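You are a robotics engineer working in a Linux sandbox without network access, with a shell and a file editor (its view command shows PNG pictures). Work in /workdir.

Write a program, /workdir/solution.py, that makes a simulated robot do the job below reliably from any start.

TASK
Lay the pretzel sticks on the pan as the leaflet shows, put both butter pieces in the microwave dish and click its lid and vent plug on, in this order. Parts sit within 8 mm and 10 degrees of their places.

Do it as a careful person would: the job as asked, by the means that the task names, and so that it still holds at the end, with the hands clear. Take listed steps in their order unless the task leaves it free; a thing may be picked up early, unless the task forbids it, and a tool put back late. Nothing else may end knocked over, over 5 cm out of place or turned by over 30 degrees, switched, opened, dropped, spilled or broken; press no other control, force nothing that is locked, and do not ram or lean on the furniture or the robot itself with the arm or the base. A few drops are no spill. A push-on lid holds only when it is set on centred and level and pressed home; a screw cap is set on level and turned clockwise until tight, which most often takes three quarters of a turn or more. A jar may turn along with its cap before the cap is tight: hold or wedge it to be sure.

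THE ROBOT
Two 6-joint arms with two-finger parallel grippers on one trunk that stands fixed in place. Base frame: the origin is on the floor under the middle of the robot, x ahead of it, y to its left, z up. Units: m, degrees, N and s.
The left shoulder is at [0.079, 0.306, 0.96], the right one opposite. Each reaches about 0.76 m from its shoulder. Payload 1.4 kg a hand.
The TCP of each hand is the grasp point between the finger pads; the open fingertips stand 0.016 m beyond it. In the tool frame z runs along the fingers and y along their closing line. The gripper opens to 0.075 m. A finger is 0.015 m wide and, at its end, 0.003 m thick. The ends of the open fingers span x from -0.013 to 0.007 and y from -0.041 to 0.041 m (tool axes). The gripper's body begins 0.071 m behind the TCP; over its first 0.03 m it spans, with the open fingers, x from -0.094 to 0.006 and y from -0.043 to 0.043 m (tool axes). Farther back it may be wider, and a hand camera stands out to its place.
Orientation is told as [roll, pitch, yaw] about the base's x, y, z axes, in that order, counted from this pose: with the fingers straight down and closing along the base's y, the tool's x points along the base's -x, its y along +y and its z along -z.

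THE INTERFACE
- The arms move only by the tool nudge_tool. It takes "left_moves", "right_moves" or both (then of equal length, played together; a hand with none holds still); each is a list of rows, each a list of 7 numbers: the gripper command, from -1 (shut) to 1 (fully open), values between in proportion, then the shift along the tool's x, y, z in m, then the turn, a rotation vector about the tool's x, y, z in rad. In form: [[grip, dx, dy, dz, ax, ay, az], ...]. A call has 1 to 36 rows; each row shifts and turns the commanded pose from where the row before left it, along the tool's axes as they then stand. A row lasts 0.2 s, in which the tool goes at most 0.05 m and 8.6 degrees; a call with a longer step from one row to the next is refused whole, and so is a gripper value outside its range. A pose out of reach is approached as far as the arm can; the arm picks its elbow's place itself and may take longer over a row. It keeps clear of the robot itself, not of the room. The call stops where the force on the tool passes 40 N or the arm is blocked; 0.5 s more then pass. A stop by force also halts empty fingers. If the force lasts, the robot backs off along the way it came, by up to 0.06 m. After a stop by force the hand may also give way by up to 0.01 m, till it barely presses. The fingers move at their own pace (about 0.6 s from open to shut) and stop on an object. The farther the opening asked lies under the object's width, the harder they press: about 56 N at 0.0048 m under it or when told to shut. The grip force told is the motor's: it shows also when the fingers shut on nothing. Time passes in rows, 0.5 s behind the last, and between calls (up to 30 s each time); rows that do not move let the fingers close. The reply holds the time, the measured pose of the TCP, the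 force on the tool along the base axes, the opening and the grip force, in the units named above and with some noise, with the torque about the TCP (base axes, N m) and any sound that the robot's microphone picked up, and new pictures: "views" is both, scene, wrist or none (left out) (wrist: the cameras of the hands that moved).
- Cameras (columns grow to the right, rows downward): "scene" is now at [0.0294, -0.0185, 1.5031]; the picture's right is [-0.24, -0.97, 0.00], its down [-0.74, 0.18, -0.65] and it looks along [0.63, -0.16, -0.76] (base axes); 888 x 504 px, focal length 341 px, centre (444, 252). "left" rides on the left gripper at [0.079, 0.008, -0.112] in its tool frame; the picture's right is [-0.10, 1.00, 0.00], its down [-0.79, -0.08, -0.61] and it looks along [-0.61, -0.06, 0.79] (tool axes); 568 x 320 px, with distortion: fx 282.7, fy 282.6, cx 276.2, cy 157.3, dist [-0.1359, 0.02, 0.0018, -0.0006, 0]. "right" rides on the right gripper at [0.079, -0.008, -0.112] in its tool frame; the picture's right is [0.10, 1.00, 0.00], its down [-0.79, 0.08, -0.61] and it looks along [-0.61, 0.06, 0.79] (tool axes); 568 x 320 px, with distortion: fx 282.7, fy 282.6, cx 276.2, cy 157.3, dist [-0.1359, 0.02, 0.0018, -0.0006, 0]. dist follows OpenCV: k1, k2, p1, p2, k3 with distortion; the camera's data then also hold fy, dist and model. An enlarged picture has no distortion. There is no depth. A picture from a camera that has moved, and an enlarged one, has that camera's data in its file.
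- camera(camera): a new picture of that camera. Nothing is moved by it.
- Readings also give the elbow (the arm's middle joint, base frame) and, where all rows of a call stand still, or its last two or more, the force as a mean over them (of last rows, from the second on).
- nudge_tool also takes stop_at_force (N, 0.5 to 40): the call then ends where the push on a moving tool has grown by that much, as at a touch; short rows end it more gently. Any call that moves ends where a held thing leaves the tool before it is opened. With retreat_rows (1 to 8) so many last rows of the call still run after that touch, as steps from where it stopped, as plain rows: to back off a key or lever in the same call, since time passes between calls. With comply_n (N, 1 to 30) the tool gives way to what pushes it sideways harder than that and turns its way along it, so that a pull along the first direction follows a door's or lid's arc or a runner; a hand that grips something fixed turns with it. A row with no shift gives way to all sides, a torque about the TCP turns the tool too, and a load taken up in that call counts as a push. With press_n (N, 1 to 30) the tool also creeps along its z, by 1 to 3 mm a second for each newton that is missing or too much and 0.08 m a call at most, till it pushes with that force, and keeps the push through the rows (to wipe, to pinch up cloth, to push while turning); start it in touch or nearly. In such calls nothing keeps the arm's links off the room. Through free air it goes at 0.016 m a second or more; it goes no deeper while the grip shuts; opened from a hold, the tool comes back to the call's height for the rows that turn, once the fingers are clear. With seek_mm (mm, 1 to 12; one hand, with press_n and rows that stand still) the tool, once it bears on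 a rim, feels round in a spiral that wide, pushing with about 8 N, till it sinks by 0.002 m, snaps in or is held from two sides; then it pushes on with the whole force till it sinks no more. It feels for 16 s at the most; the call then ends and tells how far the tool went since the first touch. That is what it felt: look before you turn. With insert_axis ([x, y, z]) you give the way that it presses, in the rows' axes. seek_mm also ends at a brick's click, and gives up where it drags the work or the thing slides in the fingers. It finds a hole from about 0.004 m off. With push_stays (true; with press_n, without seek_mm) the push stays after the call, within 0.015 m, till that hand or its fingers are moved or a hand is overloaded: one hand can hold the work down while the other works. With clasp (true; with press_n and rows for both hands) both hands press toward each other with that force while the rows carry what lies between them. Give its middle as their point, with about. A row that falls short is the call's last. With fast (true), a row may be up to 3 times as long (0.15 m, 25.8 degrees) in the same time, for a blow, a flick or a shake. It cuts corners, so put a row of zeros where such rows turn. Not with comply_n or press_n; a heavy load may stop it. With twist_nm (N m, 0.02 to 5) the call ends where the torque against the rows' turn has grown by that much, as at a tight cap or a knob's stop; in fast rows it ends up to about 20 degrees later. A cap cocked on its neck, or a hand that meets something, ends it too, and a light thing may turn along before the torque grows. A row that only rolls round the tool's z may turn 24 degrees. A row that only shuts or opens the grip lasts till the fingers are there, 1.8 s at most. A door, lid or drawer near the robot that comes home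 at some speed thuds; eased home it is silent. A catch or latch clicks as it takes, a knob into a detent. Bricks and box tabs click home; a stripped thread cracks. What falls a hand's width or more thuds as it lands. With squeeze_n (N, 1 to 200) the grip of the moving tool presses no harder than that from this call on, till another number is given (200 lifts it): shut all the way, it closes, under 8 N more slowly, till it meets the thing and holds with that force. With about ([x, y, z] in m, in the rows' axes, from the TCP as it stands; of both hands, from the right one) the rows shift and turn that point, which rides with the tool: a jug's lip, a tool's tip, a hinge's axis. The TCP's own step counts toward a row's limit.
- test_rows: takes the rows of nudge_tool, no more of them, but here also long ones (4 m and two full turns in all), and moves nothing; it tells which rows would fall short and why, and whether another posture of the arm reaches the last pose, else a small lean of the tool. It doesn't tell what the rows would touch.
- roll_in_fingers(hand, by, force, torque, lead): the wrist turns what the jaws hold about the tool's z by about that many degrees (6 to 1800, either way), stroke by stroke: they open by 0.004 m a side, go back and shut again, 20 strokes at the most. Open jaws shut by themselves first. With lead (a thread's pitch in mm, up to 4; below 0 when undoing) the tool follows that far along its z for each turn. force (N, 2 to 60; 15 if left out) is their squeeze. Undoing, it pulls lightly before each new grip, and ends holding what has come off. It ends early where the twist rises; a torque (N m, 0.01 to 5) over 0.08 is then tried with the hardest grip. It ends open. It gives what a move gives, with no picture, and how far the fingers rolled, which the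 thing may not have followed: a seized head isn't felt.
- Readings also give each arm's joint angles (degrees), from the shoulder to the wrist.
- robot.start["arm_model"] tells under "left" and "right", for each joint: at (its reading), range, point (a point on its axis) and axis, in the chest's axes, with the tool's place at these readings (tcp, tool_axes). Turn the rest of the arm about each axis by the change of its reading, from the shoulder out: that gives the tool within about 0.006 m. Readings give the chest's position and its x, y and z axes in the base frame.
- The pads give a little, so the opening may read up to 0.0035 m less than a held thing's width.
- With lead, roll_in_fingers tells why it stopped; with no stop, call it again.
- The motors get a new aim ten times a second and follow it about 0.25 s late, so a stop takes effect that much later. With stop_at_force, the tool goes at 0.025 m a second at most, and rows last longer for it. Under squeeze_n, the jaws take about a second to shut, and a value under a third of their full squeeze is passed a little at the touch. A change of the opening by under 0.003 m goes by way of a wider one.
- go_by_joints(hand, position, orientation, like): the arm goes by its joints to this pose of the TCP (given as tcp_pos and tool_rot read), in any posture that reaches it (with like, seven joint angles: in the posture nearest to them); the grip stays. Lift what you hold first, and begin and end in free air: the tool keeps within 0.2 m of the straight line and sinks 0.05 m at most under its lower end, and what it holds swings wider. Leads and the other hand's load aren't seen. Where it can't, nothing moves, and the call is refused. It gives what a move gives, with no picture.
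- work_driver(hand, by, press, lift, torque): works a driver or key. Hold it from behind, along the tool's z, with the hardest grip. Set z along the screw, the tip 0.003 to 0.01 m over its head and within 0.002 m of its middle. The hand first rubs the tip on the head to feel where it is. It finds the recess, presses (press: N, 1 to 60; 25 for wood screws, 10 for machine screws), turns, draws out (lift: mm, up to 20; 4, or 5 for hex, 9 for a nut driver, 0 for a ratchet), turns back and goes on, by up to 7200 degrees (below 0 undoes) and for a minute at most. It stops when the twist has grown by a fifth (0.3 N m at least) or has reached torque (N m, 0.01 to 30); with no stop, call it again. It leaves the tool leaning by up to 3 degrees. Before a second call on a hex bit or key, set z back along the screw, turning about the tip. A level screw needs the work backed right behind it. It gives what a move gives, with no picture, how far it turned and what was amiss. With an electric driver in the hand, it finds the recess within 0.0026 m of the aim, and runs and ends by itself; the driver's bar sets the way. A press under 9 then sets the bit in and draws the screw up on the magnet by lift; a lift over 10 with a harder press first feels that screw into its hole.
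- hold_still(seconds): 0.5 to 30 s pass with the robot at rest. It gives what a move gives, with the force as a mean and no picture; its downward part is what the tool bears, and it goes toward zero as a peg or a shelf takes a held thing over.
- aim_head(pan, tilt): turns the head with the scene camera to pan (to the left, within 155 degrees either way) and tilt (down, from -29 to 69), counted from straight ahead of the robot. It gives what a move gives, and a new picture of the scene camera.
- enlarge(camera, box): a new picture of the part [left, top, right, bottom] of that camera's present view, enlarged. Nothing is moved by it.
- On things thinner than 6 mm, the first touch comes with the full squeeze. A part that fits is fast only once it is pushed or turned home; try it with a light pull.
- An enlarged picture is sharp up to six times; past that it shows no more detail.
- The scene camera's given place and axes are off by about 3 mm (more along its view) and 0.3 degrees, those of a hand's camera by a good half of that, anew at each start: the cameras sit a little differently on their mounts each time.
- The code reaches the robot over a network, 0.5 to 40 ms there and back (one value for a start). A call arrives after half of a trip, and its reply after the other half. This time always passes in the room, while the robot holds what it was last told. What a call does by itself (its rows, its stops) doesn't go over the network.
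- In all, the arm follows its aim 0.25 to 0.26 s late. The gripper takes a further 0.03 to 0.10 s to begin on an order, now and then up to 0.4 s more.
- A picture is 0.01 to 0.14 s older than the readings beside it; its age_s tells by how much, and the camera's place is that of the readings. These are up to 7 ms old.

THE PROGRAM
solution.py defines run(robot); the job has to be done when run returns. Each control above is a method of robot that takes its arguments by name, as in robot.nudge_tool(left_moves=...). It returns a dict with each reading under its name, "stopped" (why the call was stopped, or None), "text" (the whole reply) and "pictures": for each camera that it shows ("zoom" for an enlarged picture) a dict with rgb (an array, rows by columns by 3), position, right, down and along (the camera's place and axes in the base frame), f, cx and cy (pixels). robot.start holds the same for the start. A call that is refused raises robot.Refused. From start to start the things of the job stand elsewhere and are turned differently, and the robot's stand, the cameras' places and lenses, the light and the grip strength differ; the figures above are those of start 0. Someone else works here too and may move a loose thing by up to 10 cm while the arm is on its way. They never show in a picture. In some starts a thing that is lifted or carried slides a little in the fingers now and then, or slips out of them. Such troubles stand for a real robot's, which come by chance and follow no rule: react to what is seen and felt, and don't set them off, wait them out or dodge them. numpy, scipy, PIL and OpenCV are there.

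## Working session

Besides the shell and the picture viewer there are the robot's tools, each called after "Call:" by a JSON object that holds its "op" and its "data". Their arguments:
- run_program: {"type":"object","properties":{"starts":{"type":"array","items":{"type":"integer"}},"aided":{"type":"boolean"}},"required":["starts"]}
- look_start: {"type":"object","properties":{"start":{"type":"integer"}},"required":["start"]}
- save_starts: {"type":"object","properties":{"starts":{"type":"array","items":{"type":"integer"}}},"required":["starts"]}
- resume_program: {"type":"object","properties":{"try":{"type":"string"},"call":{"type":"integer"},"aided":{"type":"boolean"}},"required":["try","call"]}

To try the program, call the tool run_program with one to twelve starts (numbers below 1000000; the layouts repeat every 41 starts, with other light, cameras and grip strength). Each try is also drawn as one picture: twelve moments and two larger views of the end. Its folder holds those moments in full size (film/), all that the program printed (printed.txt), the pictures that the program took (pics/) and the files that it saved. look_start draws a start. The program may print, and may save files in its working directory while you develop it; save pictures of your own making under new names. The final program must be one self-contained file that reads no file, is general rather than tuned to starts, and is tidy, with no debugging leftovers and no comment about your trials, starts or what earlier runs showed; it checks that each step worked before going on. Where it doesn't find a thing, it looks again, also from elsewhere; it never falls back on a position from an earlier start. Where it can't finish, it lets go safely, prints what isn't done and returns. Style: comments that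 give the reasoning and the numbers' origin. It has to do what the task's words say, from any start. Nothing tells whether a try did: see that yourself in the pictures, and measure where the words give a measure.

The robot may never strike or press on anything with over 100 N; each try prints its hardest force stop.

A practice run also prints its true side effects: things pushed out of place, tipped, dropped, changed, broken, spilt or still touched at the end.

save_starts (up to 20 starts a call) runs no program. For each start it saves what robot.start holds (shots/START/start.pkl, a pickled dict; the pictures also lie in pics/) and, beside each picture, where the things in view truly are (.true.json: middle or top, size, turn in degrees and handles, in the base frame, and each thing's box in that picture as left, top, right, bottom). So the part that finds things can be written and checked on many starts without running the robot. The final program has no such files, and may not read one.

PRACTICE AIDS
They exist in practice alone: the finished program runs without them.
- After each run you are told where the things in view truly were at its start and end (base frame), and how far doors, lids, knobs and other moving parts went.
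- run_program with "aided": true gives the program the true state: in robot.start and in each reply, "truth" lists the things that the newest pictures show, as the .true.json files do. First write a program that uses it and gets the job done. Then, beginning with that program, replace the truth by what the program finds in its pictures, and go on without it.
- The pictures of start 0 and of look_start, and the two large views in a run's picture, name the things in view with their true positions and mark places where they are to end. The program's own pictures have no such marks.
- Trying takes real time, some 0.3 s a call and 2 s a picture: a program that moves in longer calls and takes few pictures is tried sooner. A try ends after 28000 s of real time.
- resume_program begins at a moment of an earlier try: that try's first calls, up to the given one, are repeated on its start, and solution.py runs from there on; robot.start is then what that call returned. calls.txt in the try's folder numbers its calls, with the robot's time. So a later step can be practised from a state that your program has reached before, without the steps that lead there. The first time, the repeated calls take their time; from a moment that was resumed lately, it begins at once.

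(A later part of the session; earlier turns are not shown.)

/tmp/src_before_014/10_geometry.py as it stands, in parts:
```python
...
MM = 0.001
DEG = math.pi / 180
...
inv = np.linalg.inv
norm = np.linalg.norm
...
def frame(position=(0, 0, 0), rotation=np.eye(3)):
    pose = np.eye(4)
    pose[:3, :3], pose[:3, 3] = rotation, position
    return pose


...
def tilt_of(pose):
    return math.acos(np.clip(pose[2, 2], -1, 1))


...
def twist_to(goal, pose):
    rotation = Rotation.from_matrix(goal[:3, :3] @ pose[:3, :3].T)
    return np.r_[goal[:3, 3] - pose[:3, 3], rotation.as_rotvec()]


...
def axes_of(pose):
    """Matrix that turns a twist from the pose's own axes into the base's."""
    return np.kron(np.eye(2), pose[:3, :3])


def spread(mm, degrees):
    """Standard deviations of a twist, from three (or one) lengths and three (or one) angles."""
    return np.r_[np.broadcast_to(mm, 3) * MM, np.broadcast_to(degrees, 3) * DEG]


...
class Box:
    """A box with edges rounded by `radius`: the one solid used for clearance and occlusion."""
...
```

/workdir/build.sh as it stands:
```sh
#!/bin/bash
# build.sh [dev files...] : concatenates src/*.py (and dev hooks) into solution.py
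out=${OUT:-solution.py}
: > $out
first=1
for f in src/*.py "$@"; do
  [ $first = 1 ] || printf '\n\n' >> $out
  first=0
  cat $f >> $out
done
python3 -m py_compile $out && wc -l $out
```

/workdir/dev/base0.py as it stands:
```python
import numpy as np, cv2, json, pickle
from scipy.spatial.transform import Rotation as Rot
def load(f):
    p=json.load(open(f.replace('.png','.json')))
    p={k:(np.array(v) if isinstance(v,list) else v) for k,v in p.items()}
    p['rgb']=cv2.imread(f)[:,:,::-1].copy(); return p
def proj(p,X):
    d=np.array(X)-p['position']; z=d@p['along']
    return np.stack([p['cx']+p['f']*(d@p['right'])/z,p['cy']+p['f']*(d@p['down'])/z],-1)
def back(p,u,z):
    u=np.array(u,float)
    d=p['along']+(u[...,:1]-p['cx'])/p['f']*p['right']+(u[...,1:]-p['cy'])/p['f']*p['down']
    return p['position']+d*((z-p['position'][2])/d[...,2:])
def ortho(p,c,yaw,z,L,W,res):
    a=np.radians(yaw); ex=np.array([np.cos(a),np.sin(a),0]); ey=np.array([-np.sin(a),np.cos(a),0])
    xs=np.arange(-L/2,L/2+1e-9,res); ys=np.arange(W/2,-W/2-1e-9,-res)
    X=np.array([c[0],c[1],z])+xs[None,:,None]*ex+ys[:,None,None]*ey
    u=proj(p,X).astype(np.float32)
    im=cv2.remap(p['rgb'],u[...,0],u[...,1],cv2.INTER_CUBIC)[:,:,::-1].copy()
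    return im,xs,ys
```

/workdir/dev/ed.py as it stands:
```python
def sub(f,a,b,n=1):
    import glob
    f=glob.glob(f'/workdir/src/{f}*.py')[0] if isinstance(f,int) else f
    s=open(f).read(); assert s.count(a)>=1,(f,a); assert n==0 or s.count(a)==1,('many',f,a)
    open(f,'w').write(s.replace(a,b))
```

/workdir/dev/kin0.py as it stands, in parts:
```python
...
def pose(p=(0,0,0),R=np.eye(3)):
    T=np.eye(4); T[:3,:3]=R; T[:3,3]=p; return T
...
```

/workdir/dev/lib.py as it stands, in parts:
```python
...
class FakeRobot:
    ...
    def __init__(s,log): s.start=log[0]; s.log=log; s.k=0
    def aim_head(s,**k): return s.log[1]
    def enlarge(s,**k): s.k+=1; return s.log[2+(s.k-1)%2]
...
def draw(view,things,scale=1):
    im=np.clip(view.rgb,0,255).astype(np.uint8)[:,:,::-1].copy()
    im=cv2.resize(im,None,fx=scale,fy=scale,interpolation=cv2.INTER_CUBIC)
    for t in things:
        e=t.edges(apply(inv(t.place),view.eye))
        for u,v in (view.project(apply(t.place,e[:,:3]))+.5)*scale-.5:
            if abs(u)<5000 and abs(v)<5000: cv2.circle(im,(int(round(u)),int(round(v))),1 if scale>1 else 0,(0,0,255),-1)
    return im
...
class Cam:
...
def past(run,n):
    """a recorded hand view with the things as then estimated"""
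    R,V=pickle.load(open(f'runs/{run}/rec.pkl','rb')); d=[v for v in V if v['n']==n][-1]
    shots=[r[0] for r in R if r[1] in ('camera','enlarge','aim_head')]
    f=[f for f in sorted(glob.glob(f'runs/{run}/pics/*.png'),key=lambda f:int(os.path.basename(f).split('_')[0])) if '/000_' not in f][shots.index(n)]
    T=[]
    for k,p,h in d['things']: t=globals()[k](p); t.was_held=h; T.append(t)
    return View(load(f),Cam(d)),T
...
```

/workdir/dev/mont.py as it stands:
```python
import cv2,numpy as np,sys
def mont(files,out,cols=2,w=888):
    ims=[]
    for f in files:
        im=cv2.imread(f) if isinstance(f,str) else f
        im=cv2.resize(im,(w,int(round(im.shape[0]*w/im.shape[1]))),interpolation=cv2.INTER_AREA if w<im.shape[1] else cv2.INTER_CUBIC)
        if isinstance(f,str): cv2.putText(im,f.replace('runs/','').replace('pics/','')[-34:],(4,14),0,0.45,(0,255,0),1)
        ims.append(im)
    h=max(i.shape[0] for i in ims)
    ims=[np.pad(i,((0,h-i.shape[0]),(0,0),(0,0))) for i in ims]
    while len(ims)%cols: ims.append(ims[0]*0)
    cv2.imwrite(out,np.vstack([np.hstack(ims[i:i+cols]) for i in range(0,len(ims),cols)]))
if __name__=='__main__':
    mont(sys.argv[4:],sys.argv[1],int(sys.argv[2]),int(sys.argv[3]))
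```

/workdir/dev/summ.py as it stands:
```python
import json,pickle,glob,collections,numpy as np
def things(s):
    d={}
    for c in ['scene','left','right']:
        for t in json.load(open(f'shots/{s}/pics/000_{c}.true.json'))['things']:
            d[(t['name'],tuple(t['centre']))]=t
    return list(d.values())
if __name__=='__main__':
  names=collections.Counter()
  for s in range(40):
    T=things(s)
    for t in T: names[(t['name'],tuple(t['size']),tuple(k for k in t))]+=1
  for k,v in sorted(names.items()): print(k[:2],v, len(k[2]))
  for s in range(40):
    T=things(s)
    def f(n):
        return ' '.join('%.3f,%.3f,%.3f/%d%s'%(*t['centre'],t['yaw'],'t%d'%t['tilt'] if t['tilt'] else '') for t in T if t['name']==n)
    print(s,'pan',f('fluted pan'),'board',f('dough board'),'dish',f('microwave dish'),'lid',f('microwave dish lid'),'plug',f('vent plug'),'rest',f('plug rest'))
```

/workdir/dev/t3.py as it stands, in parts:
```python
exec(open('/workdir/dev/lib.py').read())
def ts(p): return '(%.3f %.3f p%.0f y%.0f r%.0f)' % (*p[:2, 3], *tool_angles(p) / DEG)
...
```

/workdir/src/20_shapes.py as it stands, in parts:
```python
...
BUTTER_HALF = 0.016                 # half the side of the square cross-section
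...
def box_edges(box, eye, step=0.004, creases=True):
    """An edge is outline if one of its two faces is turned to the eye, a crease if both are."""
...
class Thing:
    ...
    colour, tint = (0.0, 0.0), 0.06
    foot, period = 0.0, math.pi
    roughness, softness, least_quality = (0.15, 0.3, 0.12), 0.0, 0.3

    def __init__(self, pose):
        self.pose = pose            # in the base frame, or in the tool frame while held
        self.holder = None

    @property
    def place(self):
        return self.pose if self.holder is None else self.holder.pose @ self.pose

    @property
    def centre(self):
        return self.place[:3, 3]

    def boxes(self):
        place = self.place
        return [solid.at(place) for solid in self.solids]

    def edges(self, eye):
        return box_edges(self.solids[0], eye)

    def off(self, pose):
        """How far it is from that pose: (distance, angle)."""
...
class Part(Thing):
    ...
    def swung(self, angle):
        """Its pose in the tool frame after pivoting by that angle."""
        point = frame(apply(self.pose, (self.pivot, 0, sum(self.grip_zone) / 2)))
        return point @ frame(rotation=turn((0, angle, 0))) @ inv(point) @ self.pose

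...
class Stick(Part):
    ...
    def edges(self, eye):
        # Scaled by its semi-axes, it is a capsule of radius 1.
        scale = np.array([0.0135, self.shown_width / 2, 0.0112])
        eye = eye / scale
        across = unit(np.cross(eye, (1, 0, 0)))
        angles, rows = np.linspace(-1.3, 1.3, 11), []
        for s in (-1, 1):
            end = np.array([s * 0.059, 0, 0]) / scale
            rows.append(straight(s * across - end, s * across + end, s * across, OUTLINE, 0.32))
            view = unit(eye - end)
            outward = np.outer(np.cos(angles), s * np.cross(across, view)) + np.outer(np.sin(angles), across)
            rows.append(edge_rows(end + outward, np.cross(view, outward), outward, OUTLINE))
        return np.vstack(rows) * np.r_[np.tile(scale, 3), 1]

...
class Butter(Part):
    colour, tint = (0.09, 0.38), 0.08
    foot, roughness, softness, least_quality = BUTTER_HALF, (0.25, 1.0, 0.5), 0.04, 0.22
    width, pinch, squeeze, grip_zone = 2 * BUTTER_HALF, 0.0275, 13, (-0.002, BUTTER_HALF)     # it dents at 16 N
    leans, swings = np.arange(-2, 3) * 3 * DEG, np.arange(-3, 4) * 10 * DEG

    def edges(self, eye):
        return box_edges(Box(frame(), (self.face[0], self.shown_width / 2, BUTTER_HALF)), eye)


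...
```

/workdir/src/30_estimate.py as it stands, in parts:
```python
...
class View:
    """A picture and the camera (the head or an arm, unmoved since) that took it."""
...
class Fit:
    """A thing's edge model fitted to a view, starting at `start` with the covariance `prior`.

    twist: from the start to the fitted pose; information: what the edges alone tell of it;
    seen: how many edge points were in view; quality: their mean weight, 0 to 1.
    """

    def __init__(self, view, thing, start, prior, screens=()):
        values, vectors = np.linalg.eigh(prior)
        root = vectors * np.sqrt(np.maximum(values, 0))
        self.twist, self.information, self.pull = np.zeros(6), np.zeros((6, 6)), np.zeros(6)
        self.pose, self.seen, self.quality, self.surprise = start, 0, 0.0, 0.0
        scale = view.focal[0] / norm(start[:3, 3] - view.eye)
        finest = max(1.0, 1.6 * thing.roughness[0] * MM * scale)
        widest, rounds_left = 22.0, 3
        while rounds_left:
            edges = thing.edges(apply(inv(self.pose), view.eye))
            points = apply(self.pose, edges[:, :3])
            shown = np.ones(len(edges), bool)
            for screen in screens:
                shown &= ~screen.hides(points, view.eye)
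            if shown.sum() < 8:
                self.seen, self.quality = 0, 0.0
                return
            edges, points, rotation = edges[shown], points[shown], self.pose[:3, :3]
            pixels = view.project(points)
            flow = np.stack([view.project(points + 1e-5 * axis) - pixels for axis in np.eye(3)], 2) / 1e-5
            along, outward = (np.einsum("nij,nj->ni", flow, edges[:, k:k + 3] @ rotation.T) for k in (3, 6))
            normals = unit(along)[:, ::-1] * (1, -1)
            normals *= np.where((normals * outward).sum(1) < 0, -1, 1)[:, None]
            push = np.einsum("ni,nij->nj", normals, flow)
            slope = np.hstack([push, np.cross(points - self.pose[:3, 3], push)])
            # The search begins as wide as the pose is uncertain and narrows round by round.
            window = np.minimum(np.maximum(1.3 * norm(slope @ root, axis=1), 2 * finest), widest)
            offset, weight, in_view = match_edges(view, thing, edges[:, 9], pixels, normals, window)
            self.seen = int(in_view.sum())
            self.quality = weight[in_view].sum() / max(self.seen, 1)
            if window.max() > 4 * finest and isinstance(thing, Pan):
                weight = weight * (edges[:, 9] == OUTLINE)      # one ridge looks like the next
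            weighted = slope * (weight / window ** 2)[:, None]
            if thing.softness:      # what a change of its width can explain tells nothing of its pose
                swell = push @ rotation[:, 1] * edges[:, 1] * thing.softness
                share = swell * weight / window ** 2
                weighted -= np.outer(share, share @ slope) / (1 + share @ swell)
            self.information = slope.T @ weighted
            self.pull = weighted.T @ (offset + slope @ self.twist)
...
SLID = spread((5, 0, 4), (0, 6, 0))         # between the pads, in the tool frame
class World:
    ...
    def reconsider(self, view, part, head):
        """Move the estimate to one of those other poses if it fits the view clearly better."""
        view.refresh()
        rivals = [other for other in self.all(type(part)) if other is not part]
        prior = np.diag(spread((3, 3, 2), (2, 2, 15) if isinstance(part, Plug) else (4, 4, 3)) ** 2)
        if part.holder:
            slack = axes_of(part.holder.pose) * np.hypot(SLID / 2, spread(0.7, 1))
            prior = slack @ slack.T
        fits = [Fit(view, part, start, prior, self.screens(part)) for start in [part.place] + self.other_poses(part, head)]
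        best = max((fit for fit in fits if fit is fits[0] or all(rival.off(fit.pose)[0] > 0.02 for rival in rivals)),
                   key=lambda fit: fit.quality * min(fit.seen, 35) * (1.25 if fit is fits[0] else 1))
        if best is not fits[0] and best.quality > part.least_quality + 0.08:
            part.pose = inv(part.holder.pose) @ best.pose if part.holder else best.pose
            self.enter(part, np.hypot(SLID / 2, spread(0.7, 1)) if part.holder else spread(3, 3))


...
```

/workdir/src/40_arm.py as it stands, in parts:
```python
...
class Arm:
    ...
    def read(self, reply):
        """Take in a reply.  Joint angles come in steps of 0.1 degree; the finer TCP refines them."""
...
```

View /tmp/m2.jpg

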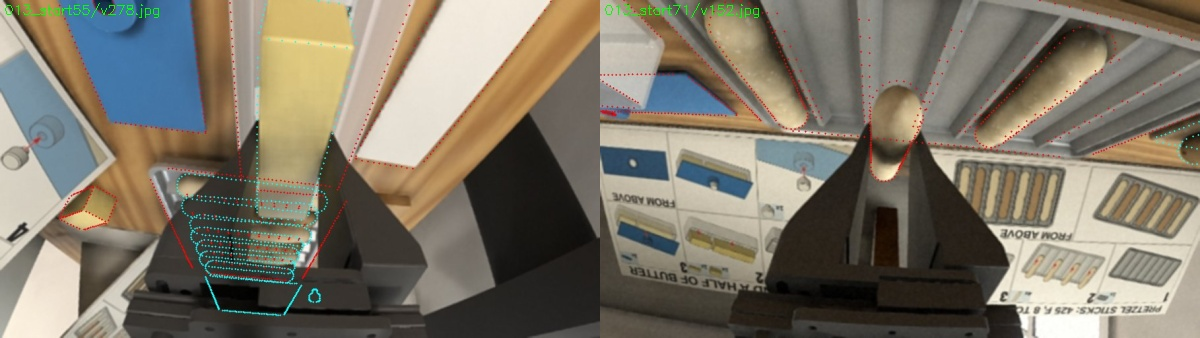

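```bash
cd /workdir && cat > /tmp/e4.py <<'E'
exec(open('/workdir/dev/ed.py').read())
sub(20,'''    @property
    def shown_width(self):
        """Dough and butter give between the fingers."""
        return min(self.width, self.holder.gap + 0.0025) if self.holder and self.softness else self.width

''','')
sub(20,"self.shown_width / 2, 0.0112]","self.width / 2, 0.0112]")
sub(20,'''
    def edges(self, eye):
        return box_edges(Box(frame(), (self.face[0], self.shown_width / 2, BUTTER_HALF)), eye)
''','')
sub(20,"BUTTER_HALF, (0.25, 1.0, 0.5), 0.04, 0.22","BUTTER_HALF, (0.45, 1.2, 0.6), 0.04, 0.25")
E
python3 /tmp/e4.py; cat > /tmp/c.py <<'E'
exec(open('/workdir/dev/lib.py').read())
for run in ('013_start55','013_start71','013_start44','012_start6','012_start3','012_start4'):
    R,V=pickle.load(open(f'runs/{run}/rec.pkl','rb'))
    shots=[r[0] for r in R if r[1] in ('camera','enlarge','aim_head')]; o=[]
    F=[f for f in sorted(glob.glob(f'runs/{run}/pics/*.png'),key=lambda f:int(os.path.basename(f).split('_')[0])) if '/000_' not in f]
    for d in V:
      for k,p,h in d['things']:
        K=globals()[k]
        if h and issubclass(K,(Stick,Butter)):
            v=View(load(F[shots.index(d['n'])]),Cam(d)); t=K(inv(v.camera.pose)@p); t.holder=v.camera
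            slack=axes_of(v.camera.pose)*np.hypot(SLID/2,spread(.7,1))
            fits={a:Fit(v,t,v.camera.pose@t.swung(a),slack@slack.T) for a in t.swings}; sc=lambda f:f.quality*min(f.seen,35)/35
            f0=fits.pop(0); b=max([f for f in fits.values() if norm(twist_to(f.pose,f0.pose)[3:])>5*DEG],key=sc)
            tr=min([r for r in R if r[0]==d['n']][0][3]['truth'],key=lambda x:norm(x['centre']-t.centre))
            o.append('%s%.0f'%(k[0],sc(f0)*100)+('[%d: %.0f t%d>%d true%d]'%(d['n'],sc(b)*100,tilt_of(f0.pose)/DEG,tilt_of(b.pose)/DEG,tr['tilt']) if sc(b)>1.05*sc(f0) else ''))
    print(run,*o)
E
python3 /tmp/c.py
```

```text
013_start55 S22 S28 S35 S17[73: 19 t0>47 true1] S16[75: 51 t0>56 true1] S41[77: 52 t0>56 true1] S24[96: 39 t0>22 true0] S28[98: 45 t0>22 true1] S26[102: 48 t0>22 true0] S21[123: 29 t6>33 true1] S22[125: 45 t0>32 true7] S22[127: 50 t0>32 true7] R18[145: 30 t1>34 true0] R27[147: 38 t1>34 true0] R6[149: 39 t1>34 true0] R20[175: 37 t1>69 true0] R31[177: 41 t0>48 true0] R21[179: 43 t0>48 true0] R32[225: 46 t16>48 true109] R17[227: 37 t1>45 true126] R20[229: 25 t0>46 true126] R12[248: 26 t2>39 true144] R13[250: 31 t2>46 true144] R11[253: 31 t1>46 true144] W20[276: 45 t10>15 true11] W27[278: 46 t1>13 true1]
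013_start71 S19[40: 25 t1>12 true1] S16[42: 33 t0>45 true1] S18[44: 30 t0>34 true1] S19[66: 28 t0>17 true0] S24 S34 S34 S38 S39 S27 S22[124: 31 t0>41 true0] S25[126: 34 t0>48 true0] S24[150: 34 t10>36 true18] S20[152: 32 t3>34 true27] S24[155: 39 t1>32 true27] S27[176: 29 t1>71 true0] S34[178: 39 t0>72 true0] S27[180: 37 t0>73 true1] R29[203: 35 t0>48 true0] R20[205: 27 t1>22 true1] R22 S15[227: 27 t6>55 true6] S23[229: 45 t2>13 true2] S28[232: 30 t0>56 true2] S35 S25 S40 S20[290: 38 t8>39 true10] S19[292: 33 t2>36 true3] S36 R28[314: 33 t0>8 true0] R43 R31[319: 36 t1>62 true0] R43 R37[341: 49 t0>35 true0] R32[343: 49 t1>35 true1] R37 R31[366: 43 t0>48 true0] R34[368: 43 t0>61 true1] W62 W39[392: 47 t4>22 true5] W28[397: 50 t7>9 true7] W28[400: 47 t6>18 true6] H47 H59 H41
013_start44 S17[39: 37 t8>38 true9] S18[42: 49 t1>35 true2] S24[45: 47 t2>34 true3] S25 S8[63: 52 t1>46 true44] S8[68: 48 t14>22 true28] S39
012_start6 W35[40: 43 t0>24 true0] W35[42: 50 t0>23 true1] W37[45: 43 t0>20 true1] H37 H57 H42 W35[93: 49 t3>11 true5] W60 W28[98: 69 t1>28 true1]
012_start3 W33[40: 37 t0>16 true0] W37 W29[44: 66 t0>24 true0]
012_start4 W32[40: 54 t0>17 true0] W48[42: 57 t1>23 true0] W42[44: 64 t0>24 true0]
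```

```bash
cd /workdir && cat > /tmp/d.py <<'E'
exec(open('/workdir/dev/lib.py').read())
ims=[]
for run,n in (('012_start6',42),('012_start3',44),('013_start55',98),('013_start55',177),('013_start44',42)):
    v,T=past(run,n); t=[t for t in T if t.was_held][0]
    v.rgb=v.rgb*(0.75+.5*v.free[...,None])
    ims.append(draw(v,[t],2)[:520,440:710])
cv2.imwrite('/tmp/m2.jpg',np.hstack(ims))
E
python3 /tmp/d.py
```

```text
(no output)
```

View /tmp/m2.jpg

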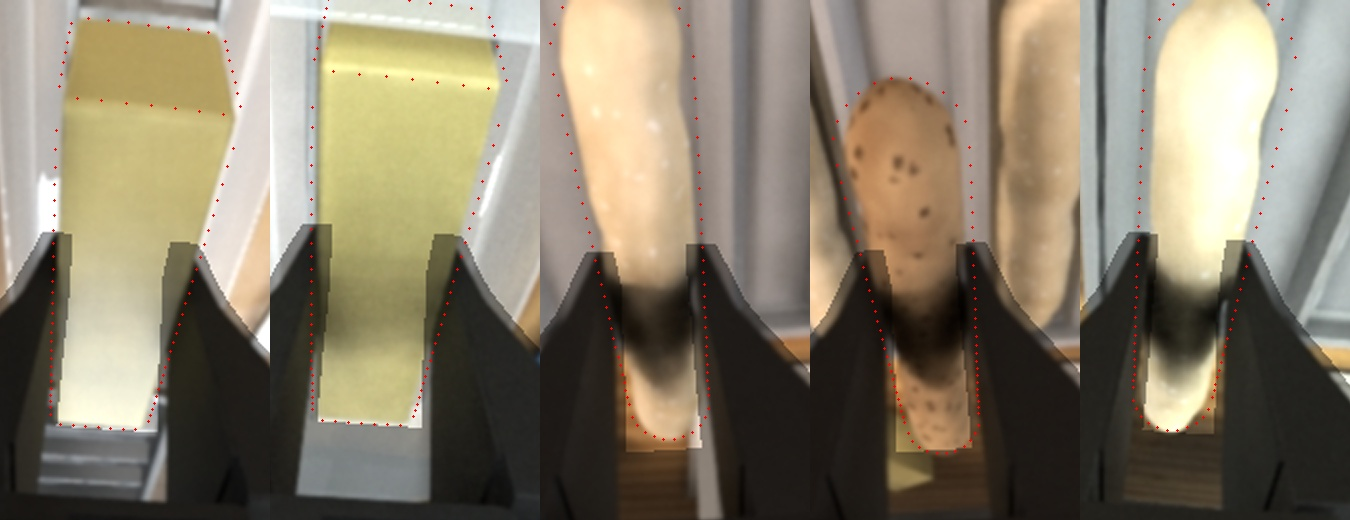

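```bash
cd /workdir && cat > /tmp/e5.py <<'E'
exec(open('/workdir/dev/ed.py').read())
sub(20,'''    @property
    def pivot(self):''','''    @property
    def shown_width(self):
        """Between the fingers, dough and butter get narrower all along."""
        return min(self.width, self.holder.gap + EXTRA) if self.holder else self.width

    @property
    def pivot(self):''')
sub(20,"self.width / 2, 0.0112]","self.shown_width / 2, 0.0112]")
sub(20,'''np.arange(-3, 4) * 10 * DEG
''','''np.arange(-3, 4) * 10 * DEG

    def edges(self, eye):
        return box_edges(Box(frame(), (self.face[0], self.shown_width / 2, BUTTER_HALF)), eye)
''')
sub(30,"self.pose, self.seen, self.quality, self.surprise = start, 0, 0.0, 0.0","self.pose, self.seen, self.quality, self.merit, self.surprise = start, 0, 0.0, 0.0, 0.0")
sub(30,"                self.seen, self.quality = 0, 0.0\n","                self.seen, self.quality, self.merit = 0, 0.0, 0.0\n")
sub(30,'''            if window.max() > 4 * finest and''','''            self.merit = ((weight - 0.1) * norm(along, axis=1) / norm(edges[:, 3:6], axis=1))[in_view].sum() * MM
            if window.max() > 4 * finest and''')
sub(30,'''quality: their mean weight, 0 to 1.
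''','''quality: their mean weight, 0 to 1;
    merit: grows with the length of outline matched in the picture, to compare different starts.
''')
E
python3 /tmp/e5.py; cat > dev/t9.py <<'E'
exec(open('/workdir/dev/lib.py').read())
def held_views(runs):
  for run in runs:
    R,V=pickle.load(open(f'runs/{run}/rec.pkl','rb'))
    shots=[r[0] for r in R if r[1] in ('camera','enlarge','aim_head')]
    F=[f for f in sorted(glob.glob(f'runs/{run}/pics/*.png'),key=lambda f:int(os.path.basename(f).split('_')[0])) if '/000_' not in f]
    for d in V:
      for k,p,h in d['things']:
        K=globals()[k]
        if h and issubclass(K,(Stick,Butter)):
            v=View(load(F[shots.index(d['n'])]),Cam(d)); t=K(inv(v.camera.pose)@p); t.holder=v.camera
            tr=min([r for r in R if r[0]==d['n']][0][3]['truth'],key=lambda x:norm(x['centre']-t.centre))
            slack=axes_of(v.camera.pose)*np.hypot(SLID/2,spread(.7,1))
            yield run,d['n'],v,t,tr,slack@slack.T
H=list(held_views(sys.argv[2:]))
if sys.argv[1]=='w':
  for e in (-1,0,.5,1,1.5):
    EXTRA=e*MM; print(e,[np.mean([Fit(v,t,t.place,P).quality for _,_,v,t,_,P in H if isinstance(t,K)]).round(2) for K in (Stick,Butter)])
else:
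  EXTRA=float(sys.argv[1])*MM; o=[]
  for run,n,v,t,tr,P in H:
    fits={a:Fit(v,t,v.camera.pose@t.swung(a),P) for a in t.swings}
    f0=fits.pop(0); b=max([f for f in fits.values() if norm(twist_to(f.pose,f0.pose)[3:])>5*DEG],key=lambda f:f.merit)
    o.append('%s%.0f'%(t.name[0],f0.merit)+('[%s/%d: %.0f q%.2f>%.2f t%d>%d true%d]'%(run[-2:],n,b.merit,f0.quality,b.quality,tilt_of(f0.pose)/DEG,tilt_of(b.pose)/DEG,tr['tilt']) if b.merit>1.1*f0.merit else ''))
  print(*o)
E
R="013_start55 013_start71 013_start44 012_start6 012_start3 012_start4"; python3 dev/t9.py w $R & python3 dev/t9.py 0.3 $R; wait
```

```text
-1 [np.float64(0.5), np.float64(0.6)]
0 [np.float64(0.57), np.float64(0.7)]
0.5 [np.float64(0.58), np.float64(0.68)]
1 [np.float64(0.57), np.float64(0.6)]
1.5 [np.float64(0.55), np.float64(0.52)]
s11 s23 s27 s26 s51 s54 s37 s43 s44 s28 s45 s49 r27 r37 r36 r31 r37 r39 r20[55/225: 27 q0.42>0.46 t16>20 true109] r18[55/227: 26 q0.38>0.45 t1>13 true126] r17 r40 r52 r51 w44 w53 s32 s41 s39 s15 s34 s39 s16 s23 s27 s13 s21 s26 s19 s18 s24 s23 s31 s33 r35 r27 r20 s22 s15 s30 s26 s20 s31 s25 s21 s26 r23 r28 r37 r16 r19 r23 r18 r25 r27 w66 w46 w46 w50 h32 h47 h31 s28 s45 s45 s19 s2[44/63: 14 q0.17>0.47 t1>46 true44] s15 s26 w50 w54 w55 h22 h36 h18 w35 w46 w29 w45 w53 w44 w54 w62 w43
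```

```bash
cd /workdir && cat > /tmp/e6.py <<'E'
exec(open('/workdir/dev/ed.py').read())
sub(20,"self.holder.gap + EXTRA)","self.holder.gap + 0.0002)")
sub(30,"key=lambda fit: fit.quality * min(fit.seen, 35) * (1.25 if fit is fits[0] else 1))","key=lambda fit: 1.25 * fit.merit + 4 if fit is fits[0] else fit.merit)")
E
python3 /tmp/e6.py; ./build.sh dev/hooks.py
```

```text
2219 solution.py
```

Call:
{"op": "run_program", "data": {"starts": [44,45,55,66,71,73,69], "aided": true}}

```text
start 44: the program ran to its end; ended at 518 s after 224 calls; force stops 0; side effects: salted stick on the floor; picture: runs/015_start44/film.png
truly, at the start (base frame, m): fluted pan middle [0.414, -0.098, 0.734], turned -85.0 degrees; salted pretzel stick middle [0.41, 0.389, 0.751], turned 0.0 degrees; rye pretzel stick middle [0.411, 0.201, 0.751], turned -1.0 degrees; salted pretzel stick middle [0.414, 0.342, 0.751], turned -1.0 degrees; rye pretzel stick middle [0.405, 0.295, 0.751], turned 1.0 degrees; salted pretzel stick middle [0.288, 0.11, 0.746], turned 169.0 degrees; rye pretzel stick middle [0.268, 0.25, 0.737], turned -108.0 degrees; salted pretzel stick middle [0.413, 0.248, 0.751], turned 0.0 degrees; microwave dish middle [0.382, -0.398, 0.748], turned -84.0 degrees; whole butter stick middle [0.286, -0.452, 0.747], turned -90.0 degrees; half butter stick middle [0.286, -0.298, 0.747], turned 152.0 degrees; microwave dish lid middle [0.496, -0.405, 0.737], turned -95.0 degrees; vent plug middle [0.28, -0.065, 0.736], turned -91.0 degrees; butter board middle [0.285, -0.407, 0.728], turned -90.0 degrees; plug rest middle [0.277, -0.21, 0.731], turned -90.0 degrees; dough board middle [0.41, 0.248, 0.732], turned -90.0 degrees
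truly, at the end (base frame, m): fluted pan middle [0.414, -0.098, 0.734], turned -85.0 degrees; salted pretzel stick middle [0.418, -0.14, 0.741], turned 5.0 degrees; rye pretzel stick middle [0.411, 0.2, 0.751], turned -1.0 degrees; salted pretzel stick middle [0.408, -0.057, 0.741], turned 4.0 degrees; rye pretzel stick middle [0.405, 0.295, 0.751], turned 1.0 degrees; salted pretzel stick middle [0.424, -0.221, 0.741], turned 4.0 degrees; rye pretzel stick middle [0.268, 0.25, 0.737], turned -108.0 degrees; microwave dish middle [0.382, -0.398, 0.748], turned -84.0 degrees; whole butter stick middle [0.286, -0.452, 0.747], turned -90.0 degrees; half butter stick middle [0.286, -0.298, 0.747], turned 152.0 degrees; microwave dish lid middle [0.496, -0.405, 0.737], turned -95.0 degrees; vent plug middle [0.28, -0.065, 0.736], turned -91.0 degrees; butter board middle [0.285, -0.407, 0.728], turned -90.0 degrees; caddy handle middle [0.292, -0.655, 0.751], turned 0.0 degrees; caddy slat middle [0.347, -0.65, 0.753], turned -90.0 degrees; caddy end board middle [0.439, -0.65, 0.837], turned 0.0 degrees
Setback: the salted stick slipped out of the fingers
Setback: the salted stick is not where it was expected
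Setback: the left arm stopped in row 2 (left hand): the held thing left the tool; the commanded pose is now the measured one
Setback: the salted stick is not where it was expected
Setback: the salted stick is not where it was expected
Setback: the fingers missed the salted stick
Setback: the fingers missed the salted stick
Setback: the salted stick is not where it was expected
Setback: the fingers missed the salted stick
Setback: the salted stick is not where it was expected
Setback: the fingers missed the salted stick
Setback: the fingers missed the salted stick
Not done: the salted stick, and all that comes after it.

start 45: the program ran to its end; ended at 638 s after 330 calls; force stops 0; side effects: none; picture: runs/015_start45/film.png
truly, at the start (base frame, m): fluted pan middle [0.439, -0.042, 0.734], turned -90.0 degrees; salted pretzel stick middle [0.437, 0.443, 0.751], turned -5.0 degrees; rye pretzel stick middle [0.425, 0.301, 0.751], turned -152.0 degrees; salted pretzel stick middle [0.437, 0.396, 0.751], turned -6.0 degrees; rye pretzel stick middle [0.275, 0.303, 0.737], turned 87.0 degrees; salted pretzel stick middle [0.413, 0.21, 0.751], turned -4.0 degrees; rye pretzel stick middle [0.418, 0.162, 0.751], turned -5.0 degrees; salted pretzel stick middle [0.248, 0.125, 0.737], turned -82.0 degrees; microwave dish middle [0.38, -0.347, 0.748], turned -93.0 degrees; whole butter stick middle [0.27, -0.403, 0.747], turned -93.0 degrees; half butter stick middle [0.245, -0.285, 0.747], turned 43.0 degrees; microwave dish lid middle [0.48, -0.369, 0.737], turned -89.0 degrees; vent plug middle [0.267, -0.064, 0.736], turned 2.0 degrees; plug rest middle [0.277, -0.16, 0.731], turned -90.0 degrees; dough board middle [0.425, 0.303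, 0.732], turned -95.0 degrees; butter board middle [0.273, -0.358, 0.728], turned -93.0 degrees
truly, at the end (base frame, m): fluted pan middle [0.439, -0.042, 0.734], turned -90.0 degrees; salted pretzel stick middle [0.44, 0.08, 0.741], turned 0.0 degrees; rye pretzel stick middle [0.439, -0.042, 0.741], turned 180.0 degrees; salted pretzel stick middle [0.438, -0.002, 0.741], turned -1.0 degrees; rye pretzel stick middle [0.439, 0.039, 0.741], turned 0.0 degrees; salted pretzel stick middle [0.436, -0.085, 0.741], turned -1.0 degrees; rye pretzel stick middle [0.44, -0.125, 0.741], turned -1.0 degrees; salted pretzel stick middle [0.441, -0.167, 0.741], turned -180.0 degrees; microwave dish middle [0.381, -0.347, 0.748], turned -93.0 degrees; whole butter stick middle [0.383, -0.313, 0.748], turned 87.0 degrees; half butter stick middle [0.375, -0.41, 0.745], turned 87.0 degrees; microwave dish lid middle [0.381, -0.347, 0.78], turned -93.0 degrees; vent plug middle [0.267, -0.064, 0.736], turned 2.0 degrees; caddy handle middle [0.292, -0.605, 0.751], turned 0.0 degrees; caddy slat middle [0.347, -0.6, 0.753], turned -90.0 degrees; butter board middle [0.273, -0.358, 0.728], turned -93.0 degrees
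Setback: from near, the grip planned for the salted stick looks poor
Setback: the rye stick is not where it was expected
CRASH

start 55: the program ran to its end; ended at 767 s after 338 calls; force stops 0; side effects: rye stick on the floor; salted stick broken; picture: runs/015_start55/film.png
truly, at the start (base frame, m): fluted pan middle [0.47, -0.005, 0.734], turned -90.0 degrees; salted pretzel stick middle [0.46, 0.489, 0.751], turned 0.0 degrees; rye pretzel stick middle [0.329, 0.034, 0.737], turned 92.0 degrees; salted pretzel stick middle [0.464, 0.442, 0.751], turned -1.0 degrees; rye pretzel stick middle [0.337, 0.39, 0.737], turned 101.0 degrees; salted pretzel stick middle [0.456, 0.254, 0.751], turned 1.0 degrees; rye pretzel stick middle [0.452, 0.157, 0.737], turned -180.0 degrees; salted pretzel stick middle [0.479, 0.353, 0.751], turned 0.0 degrees; microwave dish middle [0.441, -0.286, 0.748], turned -88.0 degrees; whole butter stick middle [0.31, -0.317, 0.746], turned 99.0 degrees; half butter stick middle [0.664, -0.049, 0.741], turned 36.0 degrees; microwave dish lid middle [0.545, -0.305, 0.737], turned -90.0 degrees; vent plug middle [0.33, 0.264, 0.736], turned -127.0 degrees; plug rest middle [0.327, -0.11, 0.731], turned -90.0 degrees; butter board middle [0.348, -0.303, 0.728], turned -94.0 degrees; dough board middle [0.46, 0.348, 0.732], turned -90.0 degrees
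truly, at the end (base frame, m): fluted pan middle [0.47, -0.006, 0.734], turned -90.0 degrees; salted pretzel stick middle [0.469, -0.047, 0.741], turned 0.0 degrees; rye pretzel stick middle [0.469, -0.087, 0.741], turned 0.0 degrees; salted pretzel stick middle [0.469, -0.13, 0.741], turned 0.0 degrees; rye pretzel stick middle [0.469, -0.006, 0.741], turned 180.0 degrees; salted pretzel stick middle [0.472, 0.034, 0.741], turned 0.0 degrees; rye pretzel stick middle [0.191, 0.517, 0.013], turned -129.0 degrees; salted pretzel stick middle [0.471, 0.116, 0.741], turned 0.0 degrees; microwave dish middle [0.441, -0.286, 0.748], turned -88.0 degrees; whole butter stick middle [0.31, -0.317, 0.746], turned 99.0 degrees; half butter stick middle [0.664, -0.049, 0.741], turned 36.0 degrees; microwave dish lid middle [0.545, -0.305, 0.737], turned -90.0 degrees; vent plug middle [0.33, 0.264, 0.736], turned -127.0 degrees; caddy handle middle [0.342, -0.555, 0.751], turned 0.0 degrees; caddy slat middle [0.397, -0.55, 0.753], turned -90.0 degrees; caddy slat middle [0.442, -0.55, 0.753], turned -90.0 degrees
Setback: the salted stick is not where it was expected
Setback: the salted stick slipped out of the fingers
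Setback: the rye stick is not where it was expected
Setback: the left arm stopped in row 2 (left hand): the held thing left the tool; the commanded pose is now the measured one
Setback: the rye stick is not where it was expected
Setback: no rye stick is to be seen
Setback: no rye stick is to be seen
Setback: no rye stick is to be seen
Setback: no rye stick is to be seen
Setback: no rye stick is to be seen
Setback: no rye stick is to be seen
Setback: no rye stick is to be seen
Not done: the rye stick, and all that comes after it.

start 66: the program ran to its end; ended at 617 s after 301 calls; force stops 0; side effects: none; picture: runs/015_start66/film.png
truly, at the start (base frame, m): fluted pan middle [0.42, -0.055, 0.734], turned -90.0 degrees; salted pretzel stick middle [0.423, 0.441, 0.751], turned 2.0 degrees; rye pretzel stick middle [0.43, 0.253, 0.751], turned 1.0 degrees; salted pretzel stick middle [0.429, 0.394, 0.751], turned 1.0 degrees; rye pretzel stick middle [0.421, 0.346, 0.751], turned 3.0 degrees; salted pretzel stick middle [0.426, 0.206, 0.751], turned 3.0 degrees; rye pretzel stick middle [0.318, 0.367, 0.737], turned 90.0 degrees; salted pretzel stick middle [0.263, 0.199, 0.737], turned 77.0 degrees; microwave dish middle [0.39, -0.361, 0.748], turned -93.0 degrees; whole butter stick middle [0.27, -0.371, 0.747], turned 106.0 degrees; half butter stick middle [0.561, -0.069, 0.741], turned 63.0 degrees; microwave dish lid middle [0.518, -0.357, 0.737], turned -90.0 degrees; vent plug middle [0.327, -0.243, 0.735], turned 59.0 degrees; butter board middle [0.29, -0.355, 0.728], turned -89.0 degrees; plug rest middle [0.277, -0.16, 0.731], turned -90.0 degrees; leaflet middle [0.659, -0.335, 0.83], turned -92.0 degrees
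truly, at the end (base frame, m): fluted pan middle [0.42, -0.054, 0.734], turned -90.0 degrees; salted pretzel stick middle [0.417, -0.094, 0.741], turned 0.0 degrees; rye pretzel stick middle [0.418, -0.054, 0.741], turned 0.0 degrees; salted pretzel stick middle [0.418, -0.012, 0.741], turned 0.0 degrees; rye pretzel stick middle [0.418, -0.136, 0.741], turned 0.0 degrees; salted pretzel stick middle [0.418, 0.069, 0.741], turned 0.0 degrees; rye pretzel stick middle [0.422, 0.028, 0.741], turned -179.0 degrees; salted pretzel stick middle [0.421, -0.175, 0.741], turned 0.0 degrees; microwave dish middle [0.39, -0.361, 0.748], turned -93.0 degrees; whole butter stick middle [0.393, -0.326, 0.745], turned 87.0 degrees; half butter stick middle [0.389, -0.423, 0.745], turned -92.0 degrees; microwave dish lid middle [0.39, -0.361, 0.778], turned -93.0 degrees; vent plug middle [0.327, -0.243, 0.735], turned 59.0 degrees; caddy handle middle [0.292, -0.605, 0.751], turned 0.0 degrees; caddy slat middle [0.347, -0.6, 0.753], turned -90.0 degrees; butter board middle [0.29, -0.355, 0.728], turned -89.0 degrees
Setback: the right arm stopped in row 3 (right hand): the arm was blocked; the commanded pose is now the measured one
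CRASH

start 71: the program ran to its end; ended at 803 s after 416 calls; force stops 0; side effects: none; picture: runs/015_start71/film.png
truly, at the start (base frame, m): fluted pan middle [0.635, -0.012, 0.734], turned -89.0 degrees; salted pretzel stick middle [0.565, 0.472, 0.751], turned 2.0 degrees; rye pretzel stick middle [0.571, 0.284, 0.751], turned 1.0 degrees; salted pretzel stick middle [0.57, 0.425, 0.751], turned 1.0 degrees; rye pretzel stick middle [0.562, 0.378, 0.751], turned 3.0 degrees; salted pretzel stick middle [0.567, 0.237, 0.751], turned 3.0 degrees; rye pretzel stick middle [0.577, 0.19, 0.751], turned 1.0 degrees; salted pretzel stick middle [0.572, 0.331, 0.751], turned 1.0 degrees; microwave dish middle [0.59, -0.305, 0.748], turned -90.0 degrees; whole butter stick middle [0.437, -0.352, 0.741], turned 85.0 degrees; half butter stick middle [0.513, -0.278, 0.747], turned 69.0 degrees; microwave dish lid middle [0.7, -0.306, 0.737], turned -85.0 degrees; vent plug middle [0.438, -0.175, 0.736], turned 100.0 degrees; dough board middle [0.569, 0.331, 0.732], turned -88.0 degrees; caddy handle middle [0.492, -0.555, 0.751], turned 0.0 degrees; caddy slat middle [0.547, -0.55, 0.753], turned -90.0 degrees
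truly, at the end (base frame, m): fluted pan middle [0.636, -0.013, 0.734], turned -89.0 degrees; salted pretzel stick middle [0.638, -0.136, 0.741], turned -179.0 degrees; rye pretzel stick middle [0.636, -0.094, 0.741], turned -178.0 degrees; salted pretzel stick middle [0.636, 0.028, 0.741], turned 1.0 degrees; rye pretzel stick middle [0.636, 0.068, 0.741], turned 1.0 degrees; salted pretzel stick middle [0.631, 0.11, 0.741], turned 1.0 degrees; rye pretzel stick middle [0.636, -0.014, 0.741], turned 1.0 degrees; salted pretzel stick middle [0.635, -0.054, 0.741], turned -179.0 degrees; microwave dish middle [0.588, -0.305, 0.748], turned -91.0 degrees; whole butter stick middle [0.586, -0.271, 0.745], turned -91.0 degrees; half butter stick middle [0.585, -0.371, 0.745], turned 89.0 degrees; microwave dish lid middle [0.7, -0.306, 0.737], turned -85.0 degrees; vent plug middle [0.438, -0.175, 0.736], turned 100.0 degrees; caddy handle middle [0.492, -0.555, 0.751], turned 0.0 degrees; caddy slat middle [0.547, -0.55, 0.753], turned -90.0 degrees; butter board middle [0.49, -0.305, 0.728], turned -90.0 degrees
Setback: the salted stick is not where it was expected
Setback: something is in the way of the half butter stick
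Setback: no way is found to put a lid in its place
Setback: no way is found to put a lid in its place
Setback: no way is found to put a lid in its place
Setback: no way is found to put a lid in its place
Setback: no way is found to put a lid in its place
Setback: no way is found to put a lid in its place
Setback: no way is found to put a lid in its place
Setback: no way is found to put a lid in its place
Setback: no way is found to put a lid in its place
Setback: no way is found to put a lid in its place
Setback: no way is found to put a lid in its place
Setback: no way is found to put a lid in its place
Not done: the lid, and all that comes after it.

start 73: the program ran to its end; ended at 669 s after 315 calls; force stops 0; side effects: rye stick on the floor; picture: runs/015_start73/film.png
truly, at the start (base frame, m): fluted pan middle [0.517, -0.018, 0.734], turned -89.0 degrees; salted pretzel stick middle [0.51, 0.489, 0.751], turned 0.0 degrees; rye pretzel stick middle [0.457, 0.324, 0.751], turned -160.0 degrees; salted pretzel stick middle [0.514, 0.442, 0.751], turned -1.0 degrees; rye pretzel stick middle [0.505, 0.395, 0.751], turned 1.0 degrees; salted pretzel stick middle [0.506, 0.254, 0.751], turned 1.0 degrees; rye pretzel stick middle [0.515, 0.207, 0.751], turned -1.0 degrees; salted pretzel stick middle [0.386, 0.194, 0.737], turned -94.0 degrees; microwave dish middle [0.49, -0.315, 0.748], turned -98.0 degrees; whole butter stick middle [0.39, -0.35, 0.747], turned -90.0 degrees; half butter stick middle [0.348, -0.171, 0.745], turned -30.0 degrees; microwave dish lid middle [0.595, -0.305, 0.737], turned -90.0 degrees; vent plug middle [0.363, -0.241, 0.742], turned 122.0 degrees; plug rest middle [0.377, -0.11, 0.731], turned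 -90.0 degrees; dough board middle [0.51, 0.348, 0.732], turned -90.0 degrees; butter board middle [0.39, -0.305, 0.728], turned -90.0 degrees
truly, at the end (base frame, m): fluted pan middle [0.517, -0.019, 0.734], turned -89.0 degrees; salted pretzel stick middle [0.516, 0.023, 0.741], turned 1.0 degrees; rye pretzel stick middle [0.516, -0.018, 0.741], turned -179.0 degrees; salted pretzel stick middle [0.514, 0.104, 0.741], turned 1.0 degrees; salted pretzel stick middle [0.514, -0.061, 0.741], turned 1.0 degrees; rye pretzel stick middle [0.517, -0.102, 0.741], turned 1.0 degrees; salted pretzel stick middle [0.52, -0.144, 0.741], turned -179.0 degrees; microwave dish middle [0.49, -0.315, 0.748], turned -98.0 degrees; whole butter stick middle [0.39, -0.35, 0.747], turned -90.0 degrees; half butter stick middle [0.348, -0.171, 0.745], turned -30.0 degrees; microwave dish lid middle [0.595, -0.305, 0.737], turned -90.0 degrees; vent plug middle [0.363, -0.241, 0.742], turned 122.0 degrees; caddy handle middle [0.392, -0.555, 0.751], turned 0.0 degrees; caddy slat middle [0.447, -0.55, 0.753], turned -90.0 degrees; butter board middle [0.39, -0.305, 0.728], turned -90.0 degrees; caddy slat middle [0.492, -0.55, 0.753], turned -90.0 degrees
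Setback: the rye stick is not where it was expected
Setback: the left arm stopped in row 2 (left hand): the held thing left the tool; the commanded pose is now the measured one
Setback: the left arm stopped in row 12 (left hand): the held thing left the tool; the commanded pose is now the measured one
Setback: the rye stick is not where it was expected
Setback: no rye stick is to be seen
Setback: no rye stick is to be seen
Setback: no rye stick is to be seen
Setback: no rye stick is to be seen
Setback: no rye stick is to be seen
Setback: no rye stick is to be seen
Setback: no rye stick is to be seen
Setback: no rye stick is to be seen
Setback: no rye stick is to be seen
Setback: no rye stick is to be seen
Not done: the rye stick, and all that comes after it.

start 69: the program ran to its end; ended at 546 s after 228 calls; force stops 0; side effects: salted stick on the floor; picture: runs/015_start69/film.png
truly, at the start (base frame, m): fluted pan middle [0.513, 0.034, 0.734], turned -89.0 degrees; salted pretzel stick middle [0.44, 0.549, 0.751], turned 12.0 degrees; rye pretzel stick middle [0.545, 0.357, 0.751], turned -175.0 degrees; salted pretzel stick middle [0.615, 0.503, 0.737], turned -89.0 degrees; rye pretzel stick middle [0.505, 0.445, 0.751], turned 1.0 degrees; salted pretzel stick middle [0.376, 0.365, 0.737], turned 71.0 degrees; rye pretzel stick middle [0.512, 0.293, 0.751], turned 8.0 degrees; salted pretzel stick middle [0.381, 0.152, 0.737], turned -96.0 degrees; microwave dish middle [0.49, -0.255, 0.748], turned -90.0 degrees; whole butter stick middle [0.374, -0.287, 0.747], turned 108.0 degrees; half butter stick middle [0.398, -0.165, 0.747], turned -142.0 degrees; microwave dish lid middle [0.588, -0.276, 0.737], turned -91.0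 degrees; vent plug middle [0.326, 0.02, 0.736], turned 109.0 degrees; plug rest middle [0.377, -0.06, 0.731], turned -90.0 degrees; butter board middle [0.39, -0.255, 0.728], turned -90.0 degrees; dough board middle [0.51, 0.398, 0.732], turned -90.0 degrees
truly, at the end (base frame, m): fluted pan middle [0.513, 0.035, 0.734], turned -89.0 degrees; salted pretzel stick middle [0.513, -0.006, 0.741], turned 1.0 degrees; rye pretzel stick middle [0.545, 0.355, 0.751], turned -175.0 degrees; salted pretzel stick middle [0.615, 0.503, 0.737], turned -89.0 degrees; rye pretzel stick middle [0.505, 0.443, 0.751], turned 1.0 degrees; rye pretzel stick middle [0.512, 0.291, 0.751], turned 8.0 degrees; salted pretzel stick middle [0.516, -0.088, 0.741], turned -179.0 degrees; microwave dish middle [0.49, -0.255, 0.748], turned -90.0 degrees; whole butter stick middle [0.374, -0.287, 0.747], turned 108.0 degrees; half butter stick middle [0.398, -0.165, 0.747], turned -142.0 degrees; microwave dish lid middle [0.588, -0.276, 0.737], turned -91.0 degrees; vent plug middle [0.326, 0.02, 0.736], turned 109.0 degrees; caddy handle middle [0.392, -0.505, 0.751], turned 0.0 degrees; caddy slat middle [0.447, -0.5, 0.753], turned -90.0 degrees; caddy slat middle [0.492, -0.5, 0.753], turned -90.0 degrees; caddy end board middle [0.539, -0.5, 0.837], turned 0.0 degrees
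Setback: the left arm stopped in row 2 (left hand): the held thing left the tool; the commanded pose is now the measured one
Setback: the left arm stopped in row 3 (left hand): the held thing left the tool; the commanded pose is now the measured one
Setback: the fingers missed the salted stick
Setback: from near, the grip planned for the salted stick looks poor
Setback: the salted stick is not where it was expected
Setback: the salted stick is not where it was expected
Setback: the salted stick is not where it was expected
Setback: from near, the grip planned for the salted stick looks poor
Setback: the salted stick is not where it was expected
Setback: from near, the grip planned for the salted stick looks poor
Setback: the fingers didn't get down beside the salted stick
Setback: the salted stick is not where it was expected
Setback: the fingers missed the salted stick
Not done: the salted stick, and all that comes after it.
```

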